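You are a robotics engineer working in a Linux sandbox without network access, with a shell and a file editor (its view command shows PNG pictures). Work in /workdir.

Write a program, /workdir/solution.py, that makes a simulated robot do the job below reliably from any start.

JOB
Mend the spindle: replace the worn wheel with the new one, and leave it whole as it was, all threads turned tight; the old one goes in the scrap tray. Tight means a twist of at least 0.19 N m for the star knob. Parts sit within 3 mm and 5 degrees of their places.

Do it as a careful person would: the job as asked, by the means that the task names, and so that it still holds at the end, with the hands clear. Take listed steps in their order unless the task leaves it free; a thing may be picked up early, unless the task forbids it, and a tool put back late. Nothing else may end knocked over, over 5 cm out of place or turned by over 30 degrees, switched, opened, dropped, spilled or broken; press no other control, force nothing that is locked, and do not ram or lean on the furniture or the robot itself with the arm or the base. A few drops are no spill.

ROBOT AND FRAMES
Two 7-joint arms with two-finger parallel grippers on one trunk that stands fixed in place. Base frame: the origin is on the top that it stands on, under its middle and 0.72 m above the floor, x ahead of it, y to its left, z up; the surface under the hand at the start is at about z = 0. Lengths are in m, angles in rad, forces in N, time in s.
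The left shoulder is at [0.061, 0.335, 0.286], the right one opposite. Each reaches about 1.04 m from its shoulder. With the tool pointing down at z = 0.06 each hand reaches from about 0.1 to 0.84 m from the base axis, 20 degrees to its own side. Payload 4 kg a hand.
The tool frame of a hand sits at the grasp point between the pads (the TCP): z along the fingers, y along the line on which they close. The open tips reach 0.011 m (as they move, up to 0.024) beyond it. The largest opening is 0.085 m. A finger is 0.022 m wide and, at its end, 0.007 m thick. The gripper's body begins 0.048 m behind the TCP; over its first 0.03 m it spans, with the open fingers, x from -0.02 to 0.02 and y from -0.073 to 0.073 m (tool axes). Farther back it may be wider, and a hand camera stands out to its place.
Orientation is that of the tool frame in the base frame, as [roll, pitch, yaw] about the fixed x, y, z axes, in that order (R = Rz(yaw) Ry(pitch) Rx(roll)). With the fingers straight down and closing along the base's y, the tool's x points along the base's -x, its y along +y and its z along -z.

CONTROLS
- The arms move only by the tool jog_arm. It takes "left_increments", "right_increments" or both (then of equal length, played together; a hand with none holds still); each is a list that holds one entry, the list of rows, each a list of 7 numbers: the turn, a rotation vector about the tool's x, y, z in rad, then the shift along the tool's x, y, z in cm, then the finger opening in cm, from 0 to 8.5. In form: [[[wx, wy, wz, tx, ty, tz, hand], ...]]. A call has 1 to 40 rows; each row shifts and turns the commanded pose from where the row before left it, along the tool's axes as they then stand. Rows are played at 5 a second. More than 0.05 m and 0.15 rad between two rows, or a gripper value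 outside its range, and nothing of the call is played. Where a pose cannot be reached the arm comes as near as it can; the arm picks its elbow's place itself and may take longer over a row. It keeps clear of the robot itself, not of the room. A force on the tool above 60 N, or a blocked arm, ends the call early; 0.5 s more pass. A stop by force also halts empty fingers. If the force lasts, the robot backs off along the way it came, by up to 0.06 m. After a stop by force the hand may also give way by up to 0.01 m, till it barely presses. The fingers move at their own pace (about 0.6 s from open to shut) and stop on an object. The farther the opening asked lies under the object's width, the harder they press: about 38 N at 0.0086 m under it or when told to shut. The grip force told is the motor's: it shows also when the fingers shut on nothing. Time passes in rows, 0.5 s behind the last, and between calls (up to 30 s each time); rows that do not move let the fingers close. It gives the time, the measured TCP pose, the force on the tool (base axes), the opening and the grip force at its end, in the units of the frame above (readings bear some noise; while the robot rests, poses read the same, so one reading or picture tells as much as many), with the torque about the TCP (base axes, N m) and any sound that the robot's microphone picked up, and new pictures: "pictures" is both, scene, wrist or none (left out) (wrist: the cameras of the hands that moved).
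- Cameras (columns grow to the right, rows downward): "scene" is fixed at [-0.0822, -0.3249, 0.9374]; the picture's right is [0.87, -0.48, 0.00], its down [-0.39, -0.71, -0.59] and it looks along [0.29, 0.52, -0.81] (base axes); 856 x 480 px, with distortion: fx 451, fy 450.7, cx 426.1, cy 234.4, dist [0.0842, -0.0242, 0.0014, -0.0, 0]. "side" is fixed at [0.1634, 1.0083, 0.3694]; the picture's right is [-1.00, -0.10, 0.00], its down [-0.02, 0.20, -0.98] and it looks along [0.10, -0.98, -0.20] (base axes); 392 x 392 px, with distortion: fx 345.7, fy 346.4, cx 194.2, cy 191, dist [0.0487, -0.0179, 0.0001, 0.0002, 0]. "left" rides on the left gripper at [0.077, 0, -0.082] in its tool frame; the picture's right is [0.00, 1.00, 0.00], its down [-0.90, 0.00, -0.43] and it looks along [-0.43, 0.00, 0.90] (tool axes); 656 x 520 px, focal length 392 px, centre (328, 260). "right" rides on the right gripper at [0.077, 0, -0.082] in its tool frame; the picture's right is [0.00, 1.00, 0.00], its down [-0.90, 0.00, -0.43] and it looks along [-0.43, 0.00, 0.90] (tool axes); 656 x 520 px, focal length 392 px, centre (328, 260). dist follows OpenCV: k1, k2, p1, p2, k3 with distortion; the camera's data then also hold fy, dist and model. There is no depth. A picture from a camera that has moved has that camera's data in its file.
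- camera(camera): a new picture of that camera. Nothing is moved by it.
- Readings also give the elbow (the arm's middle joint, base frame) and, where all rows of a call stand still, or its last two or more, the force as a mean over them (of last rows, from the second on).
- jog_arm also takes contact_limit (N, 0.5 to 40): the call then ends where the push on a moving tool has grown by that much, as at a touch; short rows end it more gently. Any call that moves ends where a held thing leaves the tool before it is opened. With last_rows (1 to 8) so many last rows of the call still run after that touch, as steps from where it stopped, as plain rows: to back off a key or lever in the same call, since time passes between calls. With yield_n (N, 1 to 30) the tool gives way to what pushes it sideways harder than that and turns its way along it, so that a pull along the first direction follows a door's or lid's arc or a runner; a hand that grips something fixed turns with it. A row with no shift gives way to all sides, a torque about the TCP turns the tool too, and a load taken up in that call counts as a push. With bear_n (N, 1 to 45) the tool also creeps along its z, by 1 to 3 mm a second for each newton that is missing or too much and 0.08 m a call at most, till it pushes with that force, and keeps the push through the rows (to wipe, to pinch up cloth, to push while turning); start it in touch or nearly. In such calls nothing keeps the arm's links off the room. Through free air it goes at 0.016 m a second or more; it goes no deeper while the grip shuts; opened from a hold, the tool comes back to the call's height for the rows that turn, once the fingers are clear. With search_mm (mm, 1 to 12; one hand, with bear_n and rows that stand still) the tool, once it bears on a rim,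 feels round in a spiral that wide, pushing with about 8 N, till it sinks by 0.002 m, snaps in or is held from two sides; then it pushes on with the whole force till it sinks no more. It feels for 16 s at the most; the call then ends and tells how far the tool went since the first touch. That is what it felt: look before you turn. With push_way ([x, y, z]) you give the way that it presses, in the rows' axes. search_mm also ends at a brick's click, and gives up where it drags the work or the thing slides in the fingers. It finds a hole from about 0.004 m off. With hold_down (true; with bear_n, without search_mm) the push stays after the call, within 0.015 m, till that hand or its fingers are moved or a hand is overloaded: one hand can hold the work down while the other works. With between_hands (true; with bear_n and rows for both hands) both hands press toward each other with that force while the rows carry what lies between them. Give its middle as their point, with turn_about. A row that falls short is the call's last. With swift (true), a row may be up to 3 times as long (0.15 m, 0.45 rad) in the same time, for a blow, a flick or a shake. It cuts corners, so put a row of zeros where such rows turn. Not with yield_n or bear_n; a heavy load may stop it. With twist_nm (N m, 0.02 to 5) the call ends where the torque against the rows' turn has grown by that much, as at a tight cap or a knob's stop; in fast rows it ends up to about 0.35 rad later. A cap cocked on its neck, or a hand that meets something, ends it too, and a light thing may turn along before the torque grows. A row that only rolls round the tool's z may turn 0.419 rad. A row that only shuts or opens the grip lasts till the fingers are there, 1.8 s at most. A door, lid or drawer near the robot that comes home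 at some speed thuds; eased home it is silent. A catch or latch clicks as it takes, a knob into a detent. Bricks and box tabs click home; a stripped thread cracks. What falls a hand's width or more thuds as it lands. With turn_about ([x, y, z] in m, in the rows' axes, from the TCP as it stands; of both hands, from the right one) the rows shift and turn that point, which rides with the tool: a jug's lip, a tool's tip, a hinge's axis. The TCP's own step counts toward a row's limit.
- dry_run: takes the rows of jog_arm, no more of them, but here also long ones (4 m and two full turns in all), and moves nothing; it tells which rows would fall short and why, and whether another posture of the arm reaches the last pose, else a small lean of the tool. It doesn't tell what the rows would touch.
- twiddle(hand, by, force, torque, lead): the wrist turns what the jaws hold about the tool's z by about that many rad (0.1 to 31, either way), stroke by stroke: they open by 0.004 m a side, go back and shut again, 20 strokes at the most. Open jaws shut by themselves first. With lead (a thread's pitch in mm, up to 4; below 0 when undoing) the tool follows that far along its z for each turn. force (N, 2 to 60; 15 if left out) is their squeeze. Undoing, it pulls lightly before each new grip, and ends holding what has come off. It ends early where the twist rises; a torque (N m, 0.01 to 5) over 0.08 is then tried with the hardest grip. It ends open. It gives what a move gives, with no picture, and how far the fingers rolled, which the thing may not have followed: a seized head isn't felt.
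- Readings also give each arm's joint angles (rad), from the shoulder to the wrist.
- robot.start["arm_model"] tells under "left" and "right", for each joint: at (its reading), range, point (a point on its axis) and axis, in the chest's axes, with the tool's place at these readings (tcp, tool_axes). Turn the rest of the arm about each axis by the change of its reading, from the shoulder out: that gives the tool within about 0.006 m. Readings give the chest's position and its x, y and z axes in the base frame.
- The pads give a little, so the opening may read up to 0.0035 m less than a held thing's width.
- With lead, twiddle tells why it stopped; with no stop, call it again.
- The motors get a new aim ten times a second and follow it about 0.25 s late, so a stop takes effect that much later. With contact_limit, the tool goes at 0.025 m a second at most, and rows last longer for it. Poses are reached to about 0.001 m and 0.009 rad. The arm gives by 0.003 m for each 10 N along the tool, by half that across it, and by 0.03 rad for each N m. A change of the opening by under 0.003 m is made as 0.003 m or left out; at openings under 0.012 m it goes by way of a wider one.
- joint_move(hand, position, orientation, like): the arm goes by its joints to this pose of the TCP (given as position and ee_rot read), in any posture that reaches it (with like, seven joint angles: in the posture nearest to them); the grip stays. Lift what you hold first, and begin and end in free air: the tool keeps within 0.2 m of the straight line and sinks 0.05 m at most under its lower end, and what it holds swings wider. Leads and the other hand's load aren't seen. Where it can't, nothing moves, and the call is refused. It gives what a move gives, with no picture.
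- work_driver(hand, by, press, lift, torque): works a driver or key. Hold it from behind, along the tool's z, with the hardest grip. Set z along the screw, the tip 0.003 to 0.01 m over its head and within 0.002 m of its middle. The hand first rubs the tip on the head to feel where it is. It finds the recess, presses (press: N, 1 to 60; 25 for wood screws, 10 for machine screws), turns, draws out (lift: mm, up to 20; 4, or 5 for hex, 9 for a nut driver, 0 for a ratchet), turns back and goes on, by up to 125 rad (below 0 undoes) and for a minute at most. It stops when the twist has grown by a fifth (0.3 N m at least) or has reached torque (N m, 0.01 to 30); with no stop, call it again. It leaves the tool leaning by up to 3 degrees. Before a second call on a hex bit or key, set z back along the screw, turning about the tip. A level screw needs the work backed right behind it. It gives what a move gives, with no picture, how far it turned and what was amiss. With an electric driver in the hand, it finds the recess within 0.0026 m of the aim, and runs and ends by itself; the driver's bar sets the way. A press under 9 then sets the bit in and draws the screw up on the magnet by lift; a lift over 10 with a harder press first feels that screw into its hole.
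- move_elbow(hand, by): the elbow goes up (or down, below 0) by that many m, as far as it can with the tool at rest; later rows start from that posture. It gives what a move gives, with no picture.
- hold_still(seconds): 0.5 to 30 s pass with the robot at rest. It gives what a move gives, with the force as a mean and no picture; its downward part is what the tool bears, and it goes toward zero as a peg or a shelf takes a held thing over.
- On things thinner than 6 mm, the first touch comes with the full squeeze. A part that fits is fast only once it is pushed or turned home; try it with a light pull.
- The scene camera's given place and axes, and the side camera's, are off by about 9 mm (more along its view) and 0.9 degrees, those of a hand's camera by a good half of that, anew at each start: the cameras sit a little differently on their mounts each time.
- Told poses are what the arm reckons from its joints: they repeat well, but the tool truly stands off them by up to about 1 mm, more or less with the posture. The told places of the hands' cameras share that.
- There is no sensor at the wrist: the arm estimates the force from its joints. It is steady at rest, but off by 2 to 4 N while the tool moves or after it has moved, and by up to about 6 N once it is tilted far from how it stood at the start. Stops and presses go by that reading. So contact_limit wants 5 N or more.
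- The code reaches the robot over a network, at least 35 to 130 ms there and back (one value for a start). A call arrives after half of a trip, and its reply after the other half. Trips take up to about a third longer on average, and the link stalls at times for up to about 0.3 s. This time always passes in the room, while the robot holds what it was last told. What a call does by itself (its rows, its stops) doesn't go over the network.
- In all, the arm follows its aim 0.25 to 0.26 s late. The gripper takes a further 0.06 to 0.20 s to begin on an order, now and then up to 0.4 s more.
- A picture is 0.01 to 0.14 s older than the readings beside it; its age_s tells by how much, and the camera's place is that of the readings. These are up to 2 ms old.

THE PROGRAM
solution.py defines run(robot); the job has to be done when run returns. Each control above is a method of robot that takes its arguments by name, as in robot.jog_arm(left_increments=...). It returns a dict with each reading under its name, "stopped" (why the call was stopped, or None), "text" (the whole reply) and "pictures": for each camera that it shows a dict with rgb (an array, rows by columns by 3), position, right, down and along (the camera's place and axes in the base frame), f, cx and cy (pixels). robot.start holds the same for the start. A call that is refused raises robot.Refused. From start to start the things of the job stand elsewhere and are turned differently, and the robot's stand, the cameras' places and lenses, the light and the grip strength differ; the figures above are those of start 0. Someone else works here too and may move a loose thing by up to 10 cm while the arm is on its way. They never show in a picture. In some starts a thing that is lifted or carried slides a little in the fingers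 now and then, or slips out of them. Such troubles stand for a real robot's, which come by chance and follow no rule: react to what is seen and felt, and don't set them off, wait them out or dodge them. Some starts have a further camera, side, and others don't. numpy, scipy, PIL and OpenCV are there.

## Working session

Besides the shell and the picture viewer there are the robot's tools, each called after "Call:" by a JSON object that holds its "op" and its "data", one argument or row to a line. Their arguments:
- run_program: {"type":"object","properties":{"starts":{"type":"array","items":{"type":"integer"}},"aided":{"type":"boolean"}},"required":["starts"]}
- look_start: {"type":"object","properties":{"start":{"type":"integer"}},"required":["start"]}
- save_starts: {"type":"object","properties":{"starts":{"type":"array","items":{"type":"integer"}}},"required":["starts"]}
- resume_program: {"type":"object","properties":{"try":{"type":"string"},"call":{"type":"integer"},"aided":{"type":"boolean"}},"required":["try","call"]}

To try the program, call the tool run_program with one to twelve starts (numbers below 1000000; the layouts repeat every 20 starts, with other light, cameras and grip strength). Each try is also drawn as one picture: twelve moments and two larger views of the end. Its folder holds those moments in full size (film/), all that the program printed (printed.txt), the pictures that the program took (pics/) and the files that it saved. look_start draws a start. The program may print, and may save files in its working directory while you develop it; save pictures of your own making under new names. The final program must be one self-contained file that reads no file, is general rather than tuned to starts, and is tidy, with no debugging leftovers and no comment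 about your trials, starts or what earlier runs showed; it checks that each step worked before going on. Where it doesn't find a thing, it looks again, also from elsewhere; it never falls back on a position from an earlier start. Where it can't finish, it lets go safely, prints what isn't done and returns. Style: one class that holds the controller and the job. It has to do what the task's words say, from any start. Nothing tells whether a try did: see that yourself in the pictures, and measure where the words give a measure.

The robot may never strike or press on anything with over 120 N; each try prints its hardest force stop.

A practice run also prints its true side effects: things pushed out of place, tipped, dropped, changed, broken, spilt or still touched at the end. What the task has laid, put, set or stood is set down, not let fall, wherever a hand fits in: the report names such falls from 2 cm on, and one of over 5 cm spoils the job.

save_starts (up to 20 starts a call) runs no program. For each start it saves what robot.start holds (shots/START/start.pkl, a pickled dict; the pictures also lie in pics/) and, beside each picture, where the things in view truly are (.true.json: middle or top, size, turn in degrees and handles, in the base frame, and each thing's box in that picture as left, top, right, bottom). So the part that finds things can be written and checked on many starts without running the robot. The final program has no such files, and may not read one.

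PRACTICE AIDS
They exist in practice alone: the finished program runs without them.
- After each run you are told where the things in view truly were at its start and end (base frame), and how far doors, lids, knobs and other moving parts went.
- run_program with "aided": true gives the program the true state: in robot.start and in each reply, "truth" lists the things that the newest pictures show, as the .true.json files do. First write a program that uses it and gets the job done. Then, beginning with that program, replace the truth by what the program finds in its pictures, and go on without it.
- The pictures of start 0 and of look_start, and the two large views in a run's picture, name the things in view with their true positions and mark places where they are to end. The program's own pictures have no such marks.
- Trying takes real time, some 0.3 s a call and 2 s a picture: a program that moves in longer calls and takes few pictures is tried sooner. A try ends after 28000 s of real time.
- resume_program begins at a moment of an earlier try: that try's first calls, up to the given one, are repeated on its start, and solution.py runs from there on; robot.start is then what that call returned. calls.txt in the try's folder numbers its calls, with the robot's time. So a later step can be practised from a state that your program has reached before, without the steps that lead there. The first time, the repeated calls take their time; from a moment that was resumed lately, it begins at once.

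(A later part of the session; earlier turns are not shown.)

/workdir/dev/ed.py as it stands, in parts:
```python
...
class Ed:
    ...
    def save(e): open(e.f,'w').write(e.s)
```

Call:
{"op": "run_program", "data": {
  "starts": [73105,48226,91543,15787,60428,37450,82971,26312,54655,99137,11296,70881]
}}

```text
start 73105: the program ran to its end; ended at 749 s after 353 calls; force stops 0; side effects: none; picture: runs/042_start73105/film.png
truly, at the start (base frame, m): spacer ring middle [0.243, -0.03, 0.024], turned -90.0 degrees; new wheel middle [0.276, 0.12, 0.018], turned -37.0 degrees; clamping flange middle [0.243, -0.03, 0.071], turned -90.0 degrees; star knob middle [0.243, -0.03, 0.091], turned -90.0 degrees; worn wheel middle [0.243, -0.03, 0.046], turned -90.0 degrees; scrap tray top [0.268, -0.25, 0.004], turned -90.0 degrees; leaflet middle [0.526, 0.054, 0.133], turned -82.0 degrees; scrap tray middle [0.268, -0.25, 0.013], turned -90.0 degrees
truly, at the end (base frame, m): spacer ring middle [0.243, -0.03, 0.024], turned -91.0 degrees; new wheel middle [0.243, -0.03, 0.046], turned -58.0 degrees; clamping flange middle [0.243, -0.03, 0.071], turned -110.0 degrees; star knob middle [0.243, -0.03, 0.091], turned 152.0 degrees; worn wheel middle [0.268, -0.246, 0.022], turned -77.0 degrees; scrap tray top [0.268, -0.25, 0.004], turned -90.0 degrees
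The spindle is mended and the worn wheel is in the scrap tray.

start 48226: the program ran to its end; ended at 806 s after 389 calls; force stops 0; side effects: none; picture: runs/042_start48226/film.png
truly, at the start (base frame, m): spacer ring middle [0.243, -0.03, 0.024], turned -90.0 degrees; new wheel middle [0.22, 0.146, 0.018], turned 68.0 degrees; clamping flange middle [0.243, -0.03, 0.071], turned -90.0 degrees; star knob middle [0.243, -0.03, 0.091], turned -90.0 degrees; worn wheel middle [0.243, -0.03, 0.046], turned -90.0 degrees; scrap tray top [0.268, -0.25, 0.004], turned -90.0 degrees; leaflet middle [0.573, -0.053, 0.133], turned -89.0 degrees; scrap tray middle [0.268, -0.25, 0.013], turned -90.0 degrees
truly, at the end (base frame, m): spacer ring middle [0.243, -0.03, 0.024], turned -90.0 degrees; new wheel middle [0.244, -0.03, 0.046], turned 37.0 degrees; clamping flange middle [0.243, -0.03, 0.071], turned -90.0 degrees; star knob middle [0.243, -0.03, 0.091], turned 158.0 degrees; worn wheel middle [0.27, -0.246, 0.022], turned -97.0 degrees; scrap tray top [0.268, -0.25, 0.004], turned -90.0 degrees
The spindle is mended and the worn wheel is in the scrap tray.

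start 91543: the program ran to its end; ended at 792 s after 387 calls; force stops 0; side effects: none; picture: runs/042_start91543/film.png
truly, at the start (base frame, m): spacer ring middle [0.243, -0.03, 0.024], turned -90.0 degrees; new wheel middle [0.236, 0.179, 0.018], turned -80.0 degrees; clamping flange middle [0.243, -0.03, 0.071], turned -90.0 degrees; star knob middle [0.243, -0.03, 0.091], turned -90.0 degrees; worn wheel middle [0.243, -0.03, 0.046], turned -90.0 degrees; scrap tray top [0.268, -0.25, 0.004], turned -90.0 degrees; leaflet middle [0.536, 0.041, 0.133], turned -99.0 degrees; scrap tray middle [0.268, -0.25, 0.013], turned -90.0 degrees
truly, at the end (base frame, m): spacer ring middle [0.243, -0.03, 0.024], turned -90.0 degrees; new wheel middle [0.243, -0.03, 0.046], turned -119.0 degrees; clamping flange middle [0.243, -0.031, 0.071], turned -89.0 degrees; star knob middle [0.243, -0.03, 0.091], turned 153.0 degrees; worn wheel middle [0.266, -0.247, 0.022], turned -80.0 degrees; scrap tray top [0.268, -0.251, 0.004], turned -90.0 degrees
The spindle is mended and the worn wheel is in the scrap tray.

start 15787: the program ran to its end; ended at 765 s after 355 calls; force stops 0; side effects: none; picture: runs/042_start15787/film.png
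truly, at the start (base frame, m): spacer ring middle [0.243, 0.02, 0.024], turned -90.0 degrees; new wheel middle [0.297, 0.22, 0.018], turned 35.0 degrees; clamping flange middle [0.243, 0.02, 0.071], turned -90.0 degrees; star knob middle [0.243, 0.02, 0.091], turned -90.0 degrees; worn wheel middle [0.243, 0.02, 0.046], turned -90.0 degrees; scrap tray top [0.268, -0.2, 0.004], turned -90.0 degrees; leaflet middle [0.535, 0.059, 0.133], turned -94.0 degrees; scrap tray middle [0.268, -0.2, 0.013], turned -90.0 degrees
truly, at the end (base frame, m): spacer ring middle [0.243, 0.02, 0.024], turned -90.0 degrees; new wheel middle [0.243, 0.02, 0.046], turned 0.0 degrees; clamping flange middle [0.243, 0.019, 0.071], turned -91.0 degrees; star knob middle [0.243, 0.02, 0.091], turned 86.0 degrees; worn wheel middle [0.269, -0.198, 0.022], turned -99.0 degrees; scrap tray top [0.268, -0.2, 0.004], turned -90.0 degrees
The spindle is mended and the worn wheel is in the scrap tray.

start 60428: the program ran to its end; ended at 786 s after 385 calls; force stops 0; side effects: none; picture: runs/042_start60428/film.png
truly, at the start (base frame, m): spacer ring middle [0.243, 0.02, 0.024], turned -90.0 degrees; new wheel middle [0.221, 0.171, 0.018], turned 52.0 degrees; clamping flange middle [0.243, 0.02, 0.071], turned -90.0 degrees; star knob middle [0.243, 0.02, 0.091], turned -90.0 degrees; worn wheel middle [0.243, 0.02, 0.046], turned -90.0 degrees; scrap tray top [0.268, -0.2, 0.004], turned -90.0 degrees; leaflet middle [0.519, -0.071, 0.133], turned -107.0 degrees; scrap tray middle [0.268, -0.2, 0.013], turned -90.0 degrees
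truly, at the end (base frame, m): spacer ring middle [0.243, 0.02, 0.024], turned -90.0 degrees; new wheel middle [0.244, 0.02, 0.046], turned 41.0 degrees; clamping flange middle [0.243, 0.02, 0.071], turned -91.0 degrees; star knob middle [0.243, 0.02, 0.091], turned 149.0 degrees; worn wheel middle [0.266, -0.195, 0.022], turned -128.0 degrees; scrap tray top [0.268, -0.2, 0.004], turned -90.0 degrees
The spindle is mended and the worn wheel is in the scrap tray.

start 37450: the program ran to its end; ended at 965 s after 502 calls; force stops 0; side effects: none; picture: runs/042_start37450/film.png
truly, at the start (base frame, m): new wheel middle [0.321, 0.217, 0.018], turned 8.0 degrees; clamping flange middle [0.193, 0.07, 0.071], turned -90.0 degrees; star knob middle [0.193, 0.07, 0.091], turned -90.0 degrees; worn wheel middle [0.193, 0.07, 0.046], turned -90.0 degrees; scrap tray top [0.218, -0.15, 0.004], turned -90.0 degrees; leaflet middle [0.504, 0.023, 0.133], turned -84.0 degrees; scrap tray middle [0.218, -0.15, 0.013], turned -90.0 degrees
truly, at the end (base frame, m): spacer ring middle [0.193, 0.07, 0.024], turned -90.0 degrees; new wheel middle [0.193, 0.069, 0.046], turned -101.0 degrees; clamping flange middle [0.193, 0.07, 0.071], turned -90.0 degrees; star knob middle [0.193, 0.07, 0.091], turned -110.0 degrees; worn wheel middle [0.219, -0.15, 0.022], turned -90.0 degrees; scrap tray top [0.218, -0.15, 0.004], turned -90.0 degrees
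star knob: the left hand stopped on its way: stopped in row 1 (left hand): the held thing left the tool; the commanded pose is now the measured one
worn wheel: the left hand stopped on its way: stopped in row 11 (left hand): the held thing left the tool; the commanded pose is now the measured one
The spindle is mended and the worn wheel is in the scrap tray.

start 82971: the program ran to its end; ended at 881 s after 436 calls; force stops 0; side effects: none; picture: runs/042_start82971/film.png
truly, at the start (base frame, m): spacer ring middle [0.243, 0.02, 0.024], turned -90.0 degrees; new wheel middle [0.338, 0.23, 0.018], turned 73.0 degrees; clamping flange middle [0.243, 0.02, 0.071], turned -90.0 degrees; star knob middle [0.243, 0.02, 0.091], turned -90.0 degrees; worn wheel middle [0.243, 0.02, 0.046], turned -90.0 degrees; scrap tray top [0.268, -0.2, 0.004], turned -90.0 degrees; leaflet middle [0.561, -0.081, 0.133], turned -101.0 degrees; scrap tray middle [0.268, -0.2, 0.013], turned -90.0 degrees
truly, at the end (base frame, m): spacer ring middle [0.243, 0.02, 0.024], turned -90.0 degrees; new wheel middle [0.243, 0.02, 0.046], turned 38.0 degrees; clamping flange middle [0.243, 0.02, 0.071], turned -96.0 degrees; star knob middle [0.243, 0.02, 0.091], turned 169.0 degrees; worn wheel middle [0.267, -0.197, 0.022], turned -81.0 degrees; scrap tray top [0.268, -0.2, 0.004], turned -90.0 degrees
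star knob: the left hand stopped on its way: stopped in row 13 (left hand): the held thing left the tool; the commanded pose is now the measured one
worn wheel: the left hand stopped on its way: stopped in row 5 (left hand): the held thing left the tool; the commanded pose is now the measured one
The spindle is mended and the worn wheel is in the scrap tray.

start 26312: the program ran to its end; ended at 753 s after 349 calls; force stops 0; side effects: none; picture: runs/042_start26312/film.png
truly, at the start (base frame, m): spacer ring middle [0.243, 0.02, 0.024], turned -90.0 degrees; new wheel middle [0.356, 0.151, 0.018], turned -1.0 degrees; clamping flange middle [0.243, 0.02, 0.071], turned -90.0 degrees; star knob middle [0.243, 0.02, 0.091], turned -90.0 degrees; worn wheel middle [0.243, 0.02, 0.046], turned -90.0 degrees; scrap tray top [0.268, -0.2, 0.004], turned -90.0 degrees; leaflet middle [0.539, 0.003, 0.133], turned -91.0 degrees; scrap tray middle [0.268, -0.2, 0.013], turned -90.0 degrees
truly, at the end (base frame, m): spacer ring middle [0.243, 0.02, 0.024], turned -90.0 degrees; new wheel middle [0.243, 0.02, 0.046], turned -29.0 degrees; clamping flange middle [0.244, 0.02, 0.071], turned -73.0 degrees; star knob middle [0.243, 0.02, 0.091], turned 157.0 degrees; worn wheel middle [0.269, -0.199, 0.022], turned -99.0 degrees; scrap tray top [0.268, -0.2, 0.004], turned -90.0 degrees
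The spindle is mended and the worn wheel is in the scrap tray.

start 54655: the program ran to its end; ended at 752 s after 340 calls; force stops 0; side effects: none; picture: runs/042_start54655/film.png
truly, at the start (base frame, m): spacer ring middle [0.243, -0.03, 0.024], turned -90.0 degrees; new wheel middle [0.353, 0.129, 0.018], turned 97.0 degrees; clamping flange middle [0.243, -0.03, 0.071], turned -90.0 degrees; star knob middle [0.243, -0.03, 0.091], turned -90.0 degrees; worn wheel middle [0.243, -0.03, 0.046], turned -90.0 degrees; leaflet middle [0.536, 0.082, 0.133], turned -81.0 degrees; scrap tray middle [0.268, -0.25, 0.013], turned -90.0 degrees
truly, at the end (base frame, m): spacer ring middle [0.243, -0.03, 0.024], turned -90.0 degrees; new wheel middle [0.243, -0.03, 0.046], turned 69.0 degrees; clamping flange middle [0.243, -0.03, 0.071], turned -90.0 degrees; star knob middle [0.243, -0.03, 0.091], turned -27.0 degrees; worn wheel middle [0.268, -0.246, 0.022], turned -80.0 degrees; scrap tray top [0.268, -0.251, 0.004], turned -90.0 degrees
The spindle is mended and the worn wheel is in the scrap tray.

start 99137: the program ran to its end; ended at 858 s after 435 calls; force stops 0; side effects: none; picture: runs/042_start99137/film.png
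truly, at the start (base frame, m): spacer ring middle [0.243, 0.02, 0.024], turned -90.0 degrees; new wheel middle [0.217, 0.158, 0.018], turned -37.0 degrees; clamping flange middle [0.243, 0.02, 0.071], turned -90.0 degrees; star knob middle [0.243, 0.02, 0.091], turned -90.0 degrees; worn wheel middle [0.243, 0.02, 0.046], turned -90.0 degrees; scrap tray top [0.268, -0.2, 0.004], turned -90.0 degrees; leaflet middle [0.509, -0.059, 0.133], turned -107.0 degrees; scrap tray middle [0.268, -0.2, 0.013], turned -90.0 degrees
truly, at the end (base frame, m): spacer ring middle [0.243, 0.02, 0.024], turned -90.0 degrees; new wheel middle [0.243, 0.02, 0.046], turned -43.0 degrees; clamping flange middle [0.243, 0.02, 0.071], turned -96.0 degrees; star knob middle [0.243, 0.02, 0.091], turned -57.0 degrees; worn wheel middle [0.266, -0.195, 0.022], turned -128.0 degrees; scrap tray top [0.268, -0.2, 0.004], turned -90.0 degrees
star knob: the right hand stopped on its way: stopped in row 2 (right hand): the held thing left the tool; the commanded pose is now the measured one
The spindle is mended and the worn wheel is in the scrap tray.

start 11296: the program ran to its end; ended at 829 s after 404 calls; force stops 0; side effects: none; picture: runs/042_start11296/film.png
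truly, at the start (base frame, m): spacer ring middle [0.243, 0.02, 0.024], turned -90.0 degrees; new wheel middle [0.274, 0.31, 0.018], turned -110.0 degrees; clamping flange middle [0.243, 0.02, 0.071], turned -90.0 degrees; star knob middle [0.243, 0.02, 0.091], turned -90.0 degrees; worn wheel middle [0.243, 0.02, 0.046], turned -90.0 degrees; scrap tray top [0.268, -0.2, 0.004], turned -90.0 degrees; leaflet middle [0.53, 0.008, 0.133], turned -75.0 degrees; scrap tray middle [0.268, -0.2, 0.013], turned -90.0 degrees
truly, at the end (base frame, m): spacer ring middle [0.243, 0.02, 0.024], turned -90.0 degrees; new wheel middle [0.243, 0.02, 0.046], turned -151.0 degrees; clamping flange middle [0.243, 0.02, 0.071], turned -90.0 degrees; star knob middle [0.243, 0.02, 0.091], turned 89.0 degrees; worn wheel middle [0.269, -0.197, 0.022], turned -99.0 degrees; scrap tray top [0.268, -0.2, 0.004], turned -90.0 degrees
The spindle is mended and the worn wheel is in the scrap tray.

start 70881: the program ran to its end; ended at 984 s after 513 calls; force stops 0; side effects: none; picture: runs/042_start70881/film.png
truly, at the start (base frame, m): spacer ring middle [0.228, -0.168, 0.024], turned -45.0 degrees; new wheel middle [0.117, -0.02, 0.018], turned 62.0 degrees; clamping flange middle [0.228, -0.168, 0.071], turned -45.0 degrees; star knob middle [0.228, -0.168, 0.091], turned -45.0 degrees; worn wheel middle [0.228, -0.168, 0.046], turned -45.0 degrees; scrap tray top [0.402, -0.305, 0.004], turned -45.0 degrees; leaflet middle [0.421, -0.048, 0.133], turned -39.0 degrees; scrap tray middle [0.402, -0.305, 0.013], turned -45.0 degrees
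truly, at the end (base frame, m): spacer ring middle [0.228, -0.167, 0.024], turned -46.0 degrees; new wheel middle [0.228, -0.167, 0.046], turned 33.0 degrees; clamping flange middle [0.229, -0.168, 0.071], turned -45.0 degrees; star knob middle [0.228, -0.168, 0.091], turned -172.0 degrees; worn wheel middle [0.398, -0.299, 0.022], turned 15.0 degrees; scrap tray top [0.402, -0.305, 0.004], turned -45.0 degrees; leaflet middle [0.421, -0.048, 0.133], turned -39.0 degrees
new wheel: the new wheel has left the fingers
The spindle is mended and the worn wheel is in the scrap tray.
```

```bash
cd /workdir; cmp solution.py runs/042_start70881/solution.py && cmp solution.py runs/041_start2021/solution.py && echo "same file as runs 041 and 042"; grep -nE "truth|open\(|pickle|TODO|debug" solution.py; grep -c "^class " solution.py
for d in runs/041_start* runs/042_start*; do n=$(grep -cE "left the (tool|fingers)" $d/printed.txt); o=$(grep -vcE "left the (tool|fingers)|is mended|^$" $d/printed.txt); k=$(grep -c "is mended" $d/printed.txt); echo "${d#runs/} slips=$n other=$o mended=$k"; done | awk '{print} {split($2,a,"="); s+=a[2]; if(a[2]>0) t++} END {print "slips", s, "in", t, "tries of", NR}' | grep -v "slips=0 other=0 mended=1"
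python3 - <<'E'
import glob
from PIL import Image, ImageDraw
dirs = sorted(glob.glob('runs/042_start*'))
sheet = Image.new('RGB', (4 * 480, 3 * 270))
for i, d in enumerate(dirs):
    im = Image.open(sorted(glob.glob(d + '/film/*.png'))[-1]).convert('RGB').resize((480, 270))
    ImageDraw.Draw(im).text((4, 4), d.split('_')[-1], fill='yellow')
    sheet.paste(im, (i % 4 * 480, i // 4 * 270))
sheet.save('ends_042.png')
E
```

```text
same file as runs 041 and 042
1
041_start2034 slips=1 other=0 mended=1
042_start37450 slips=2 other=0 mended=1
042_start70881 slips=1 other=0 mended=1
042_start82971 slips=2 other=0 mended=1
042_start99137 slips=1 other=0 mended=1
slips 7 in 5 tries of 24
```

View /workdir/runs/042_start37450/film.png

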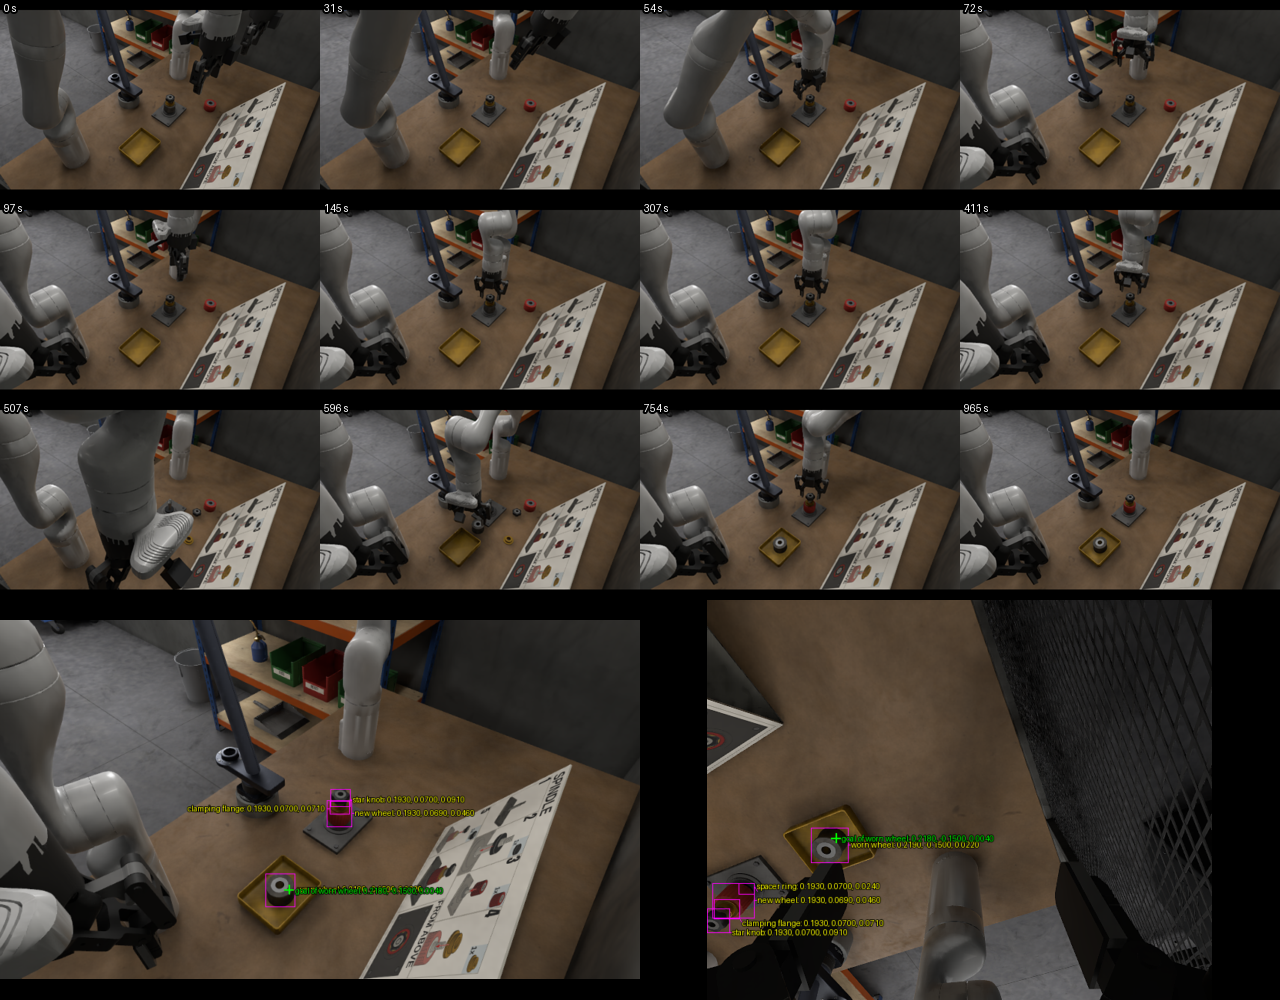

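View /workdir/ends_042.png

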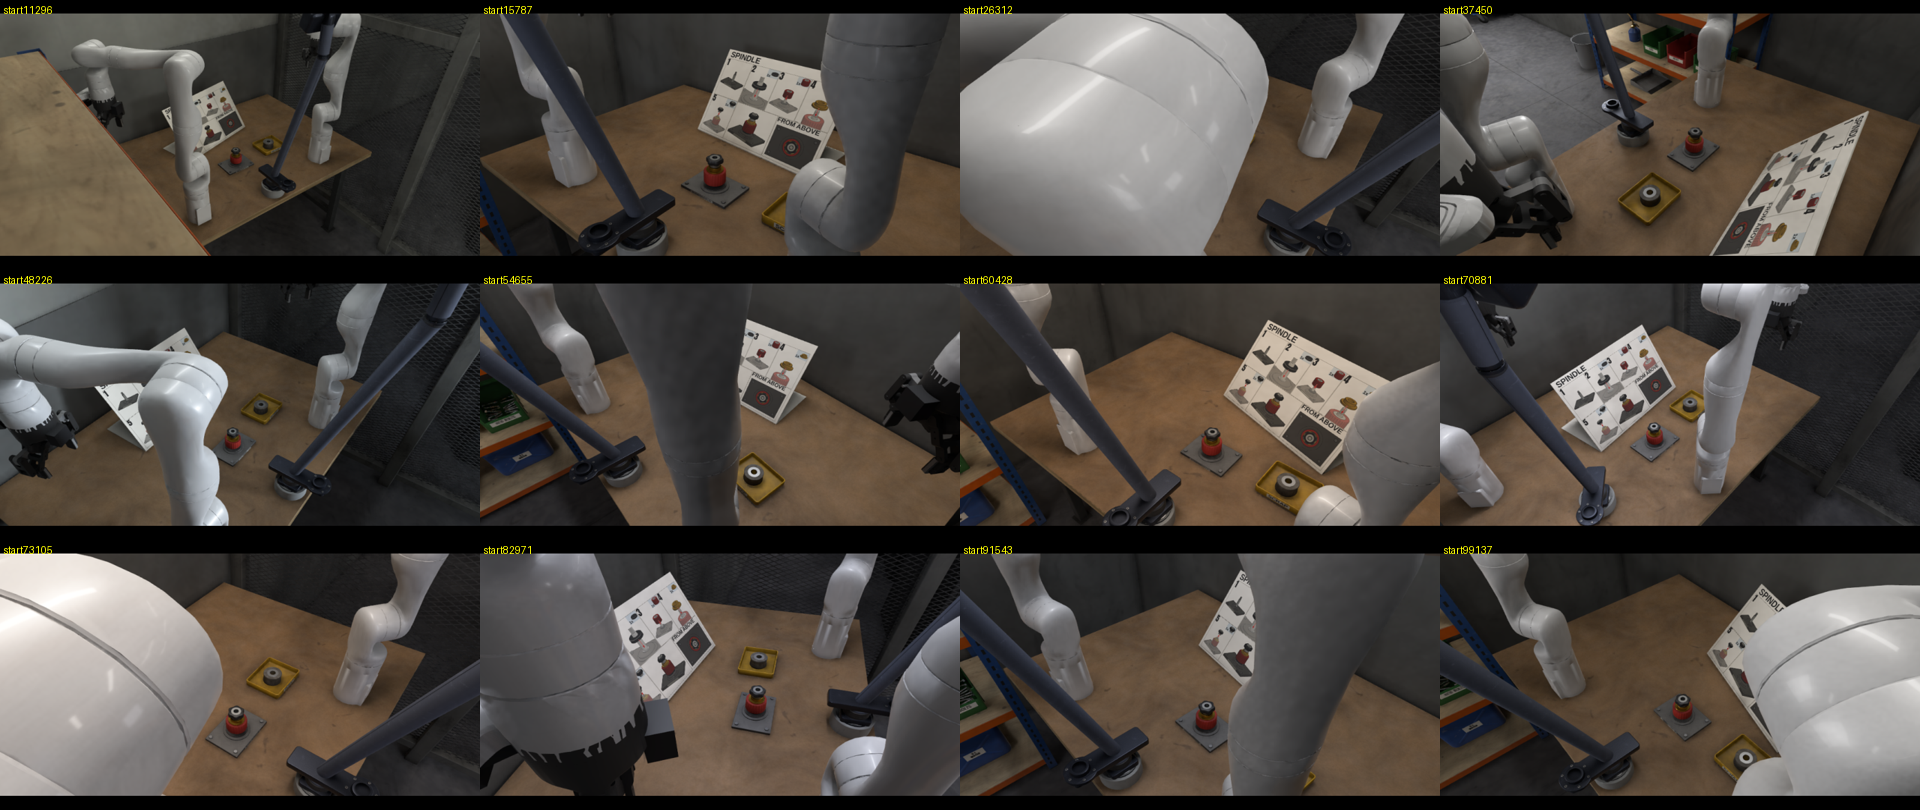

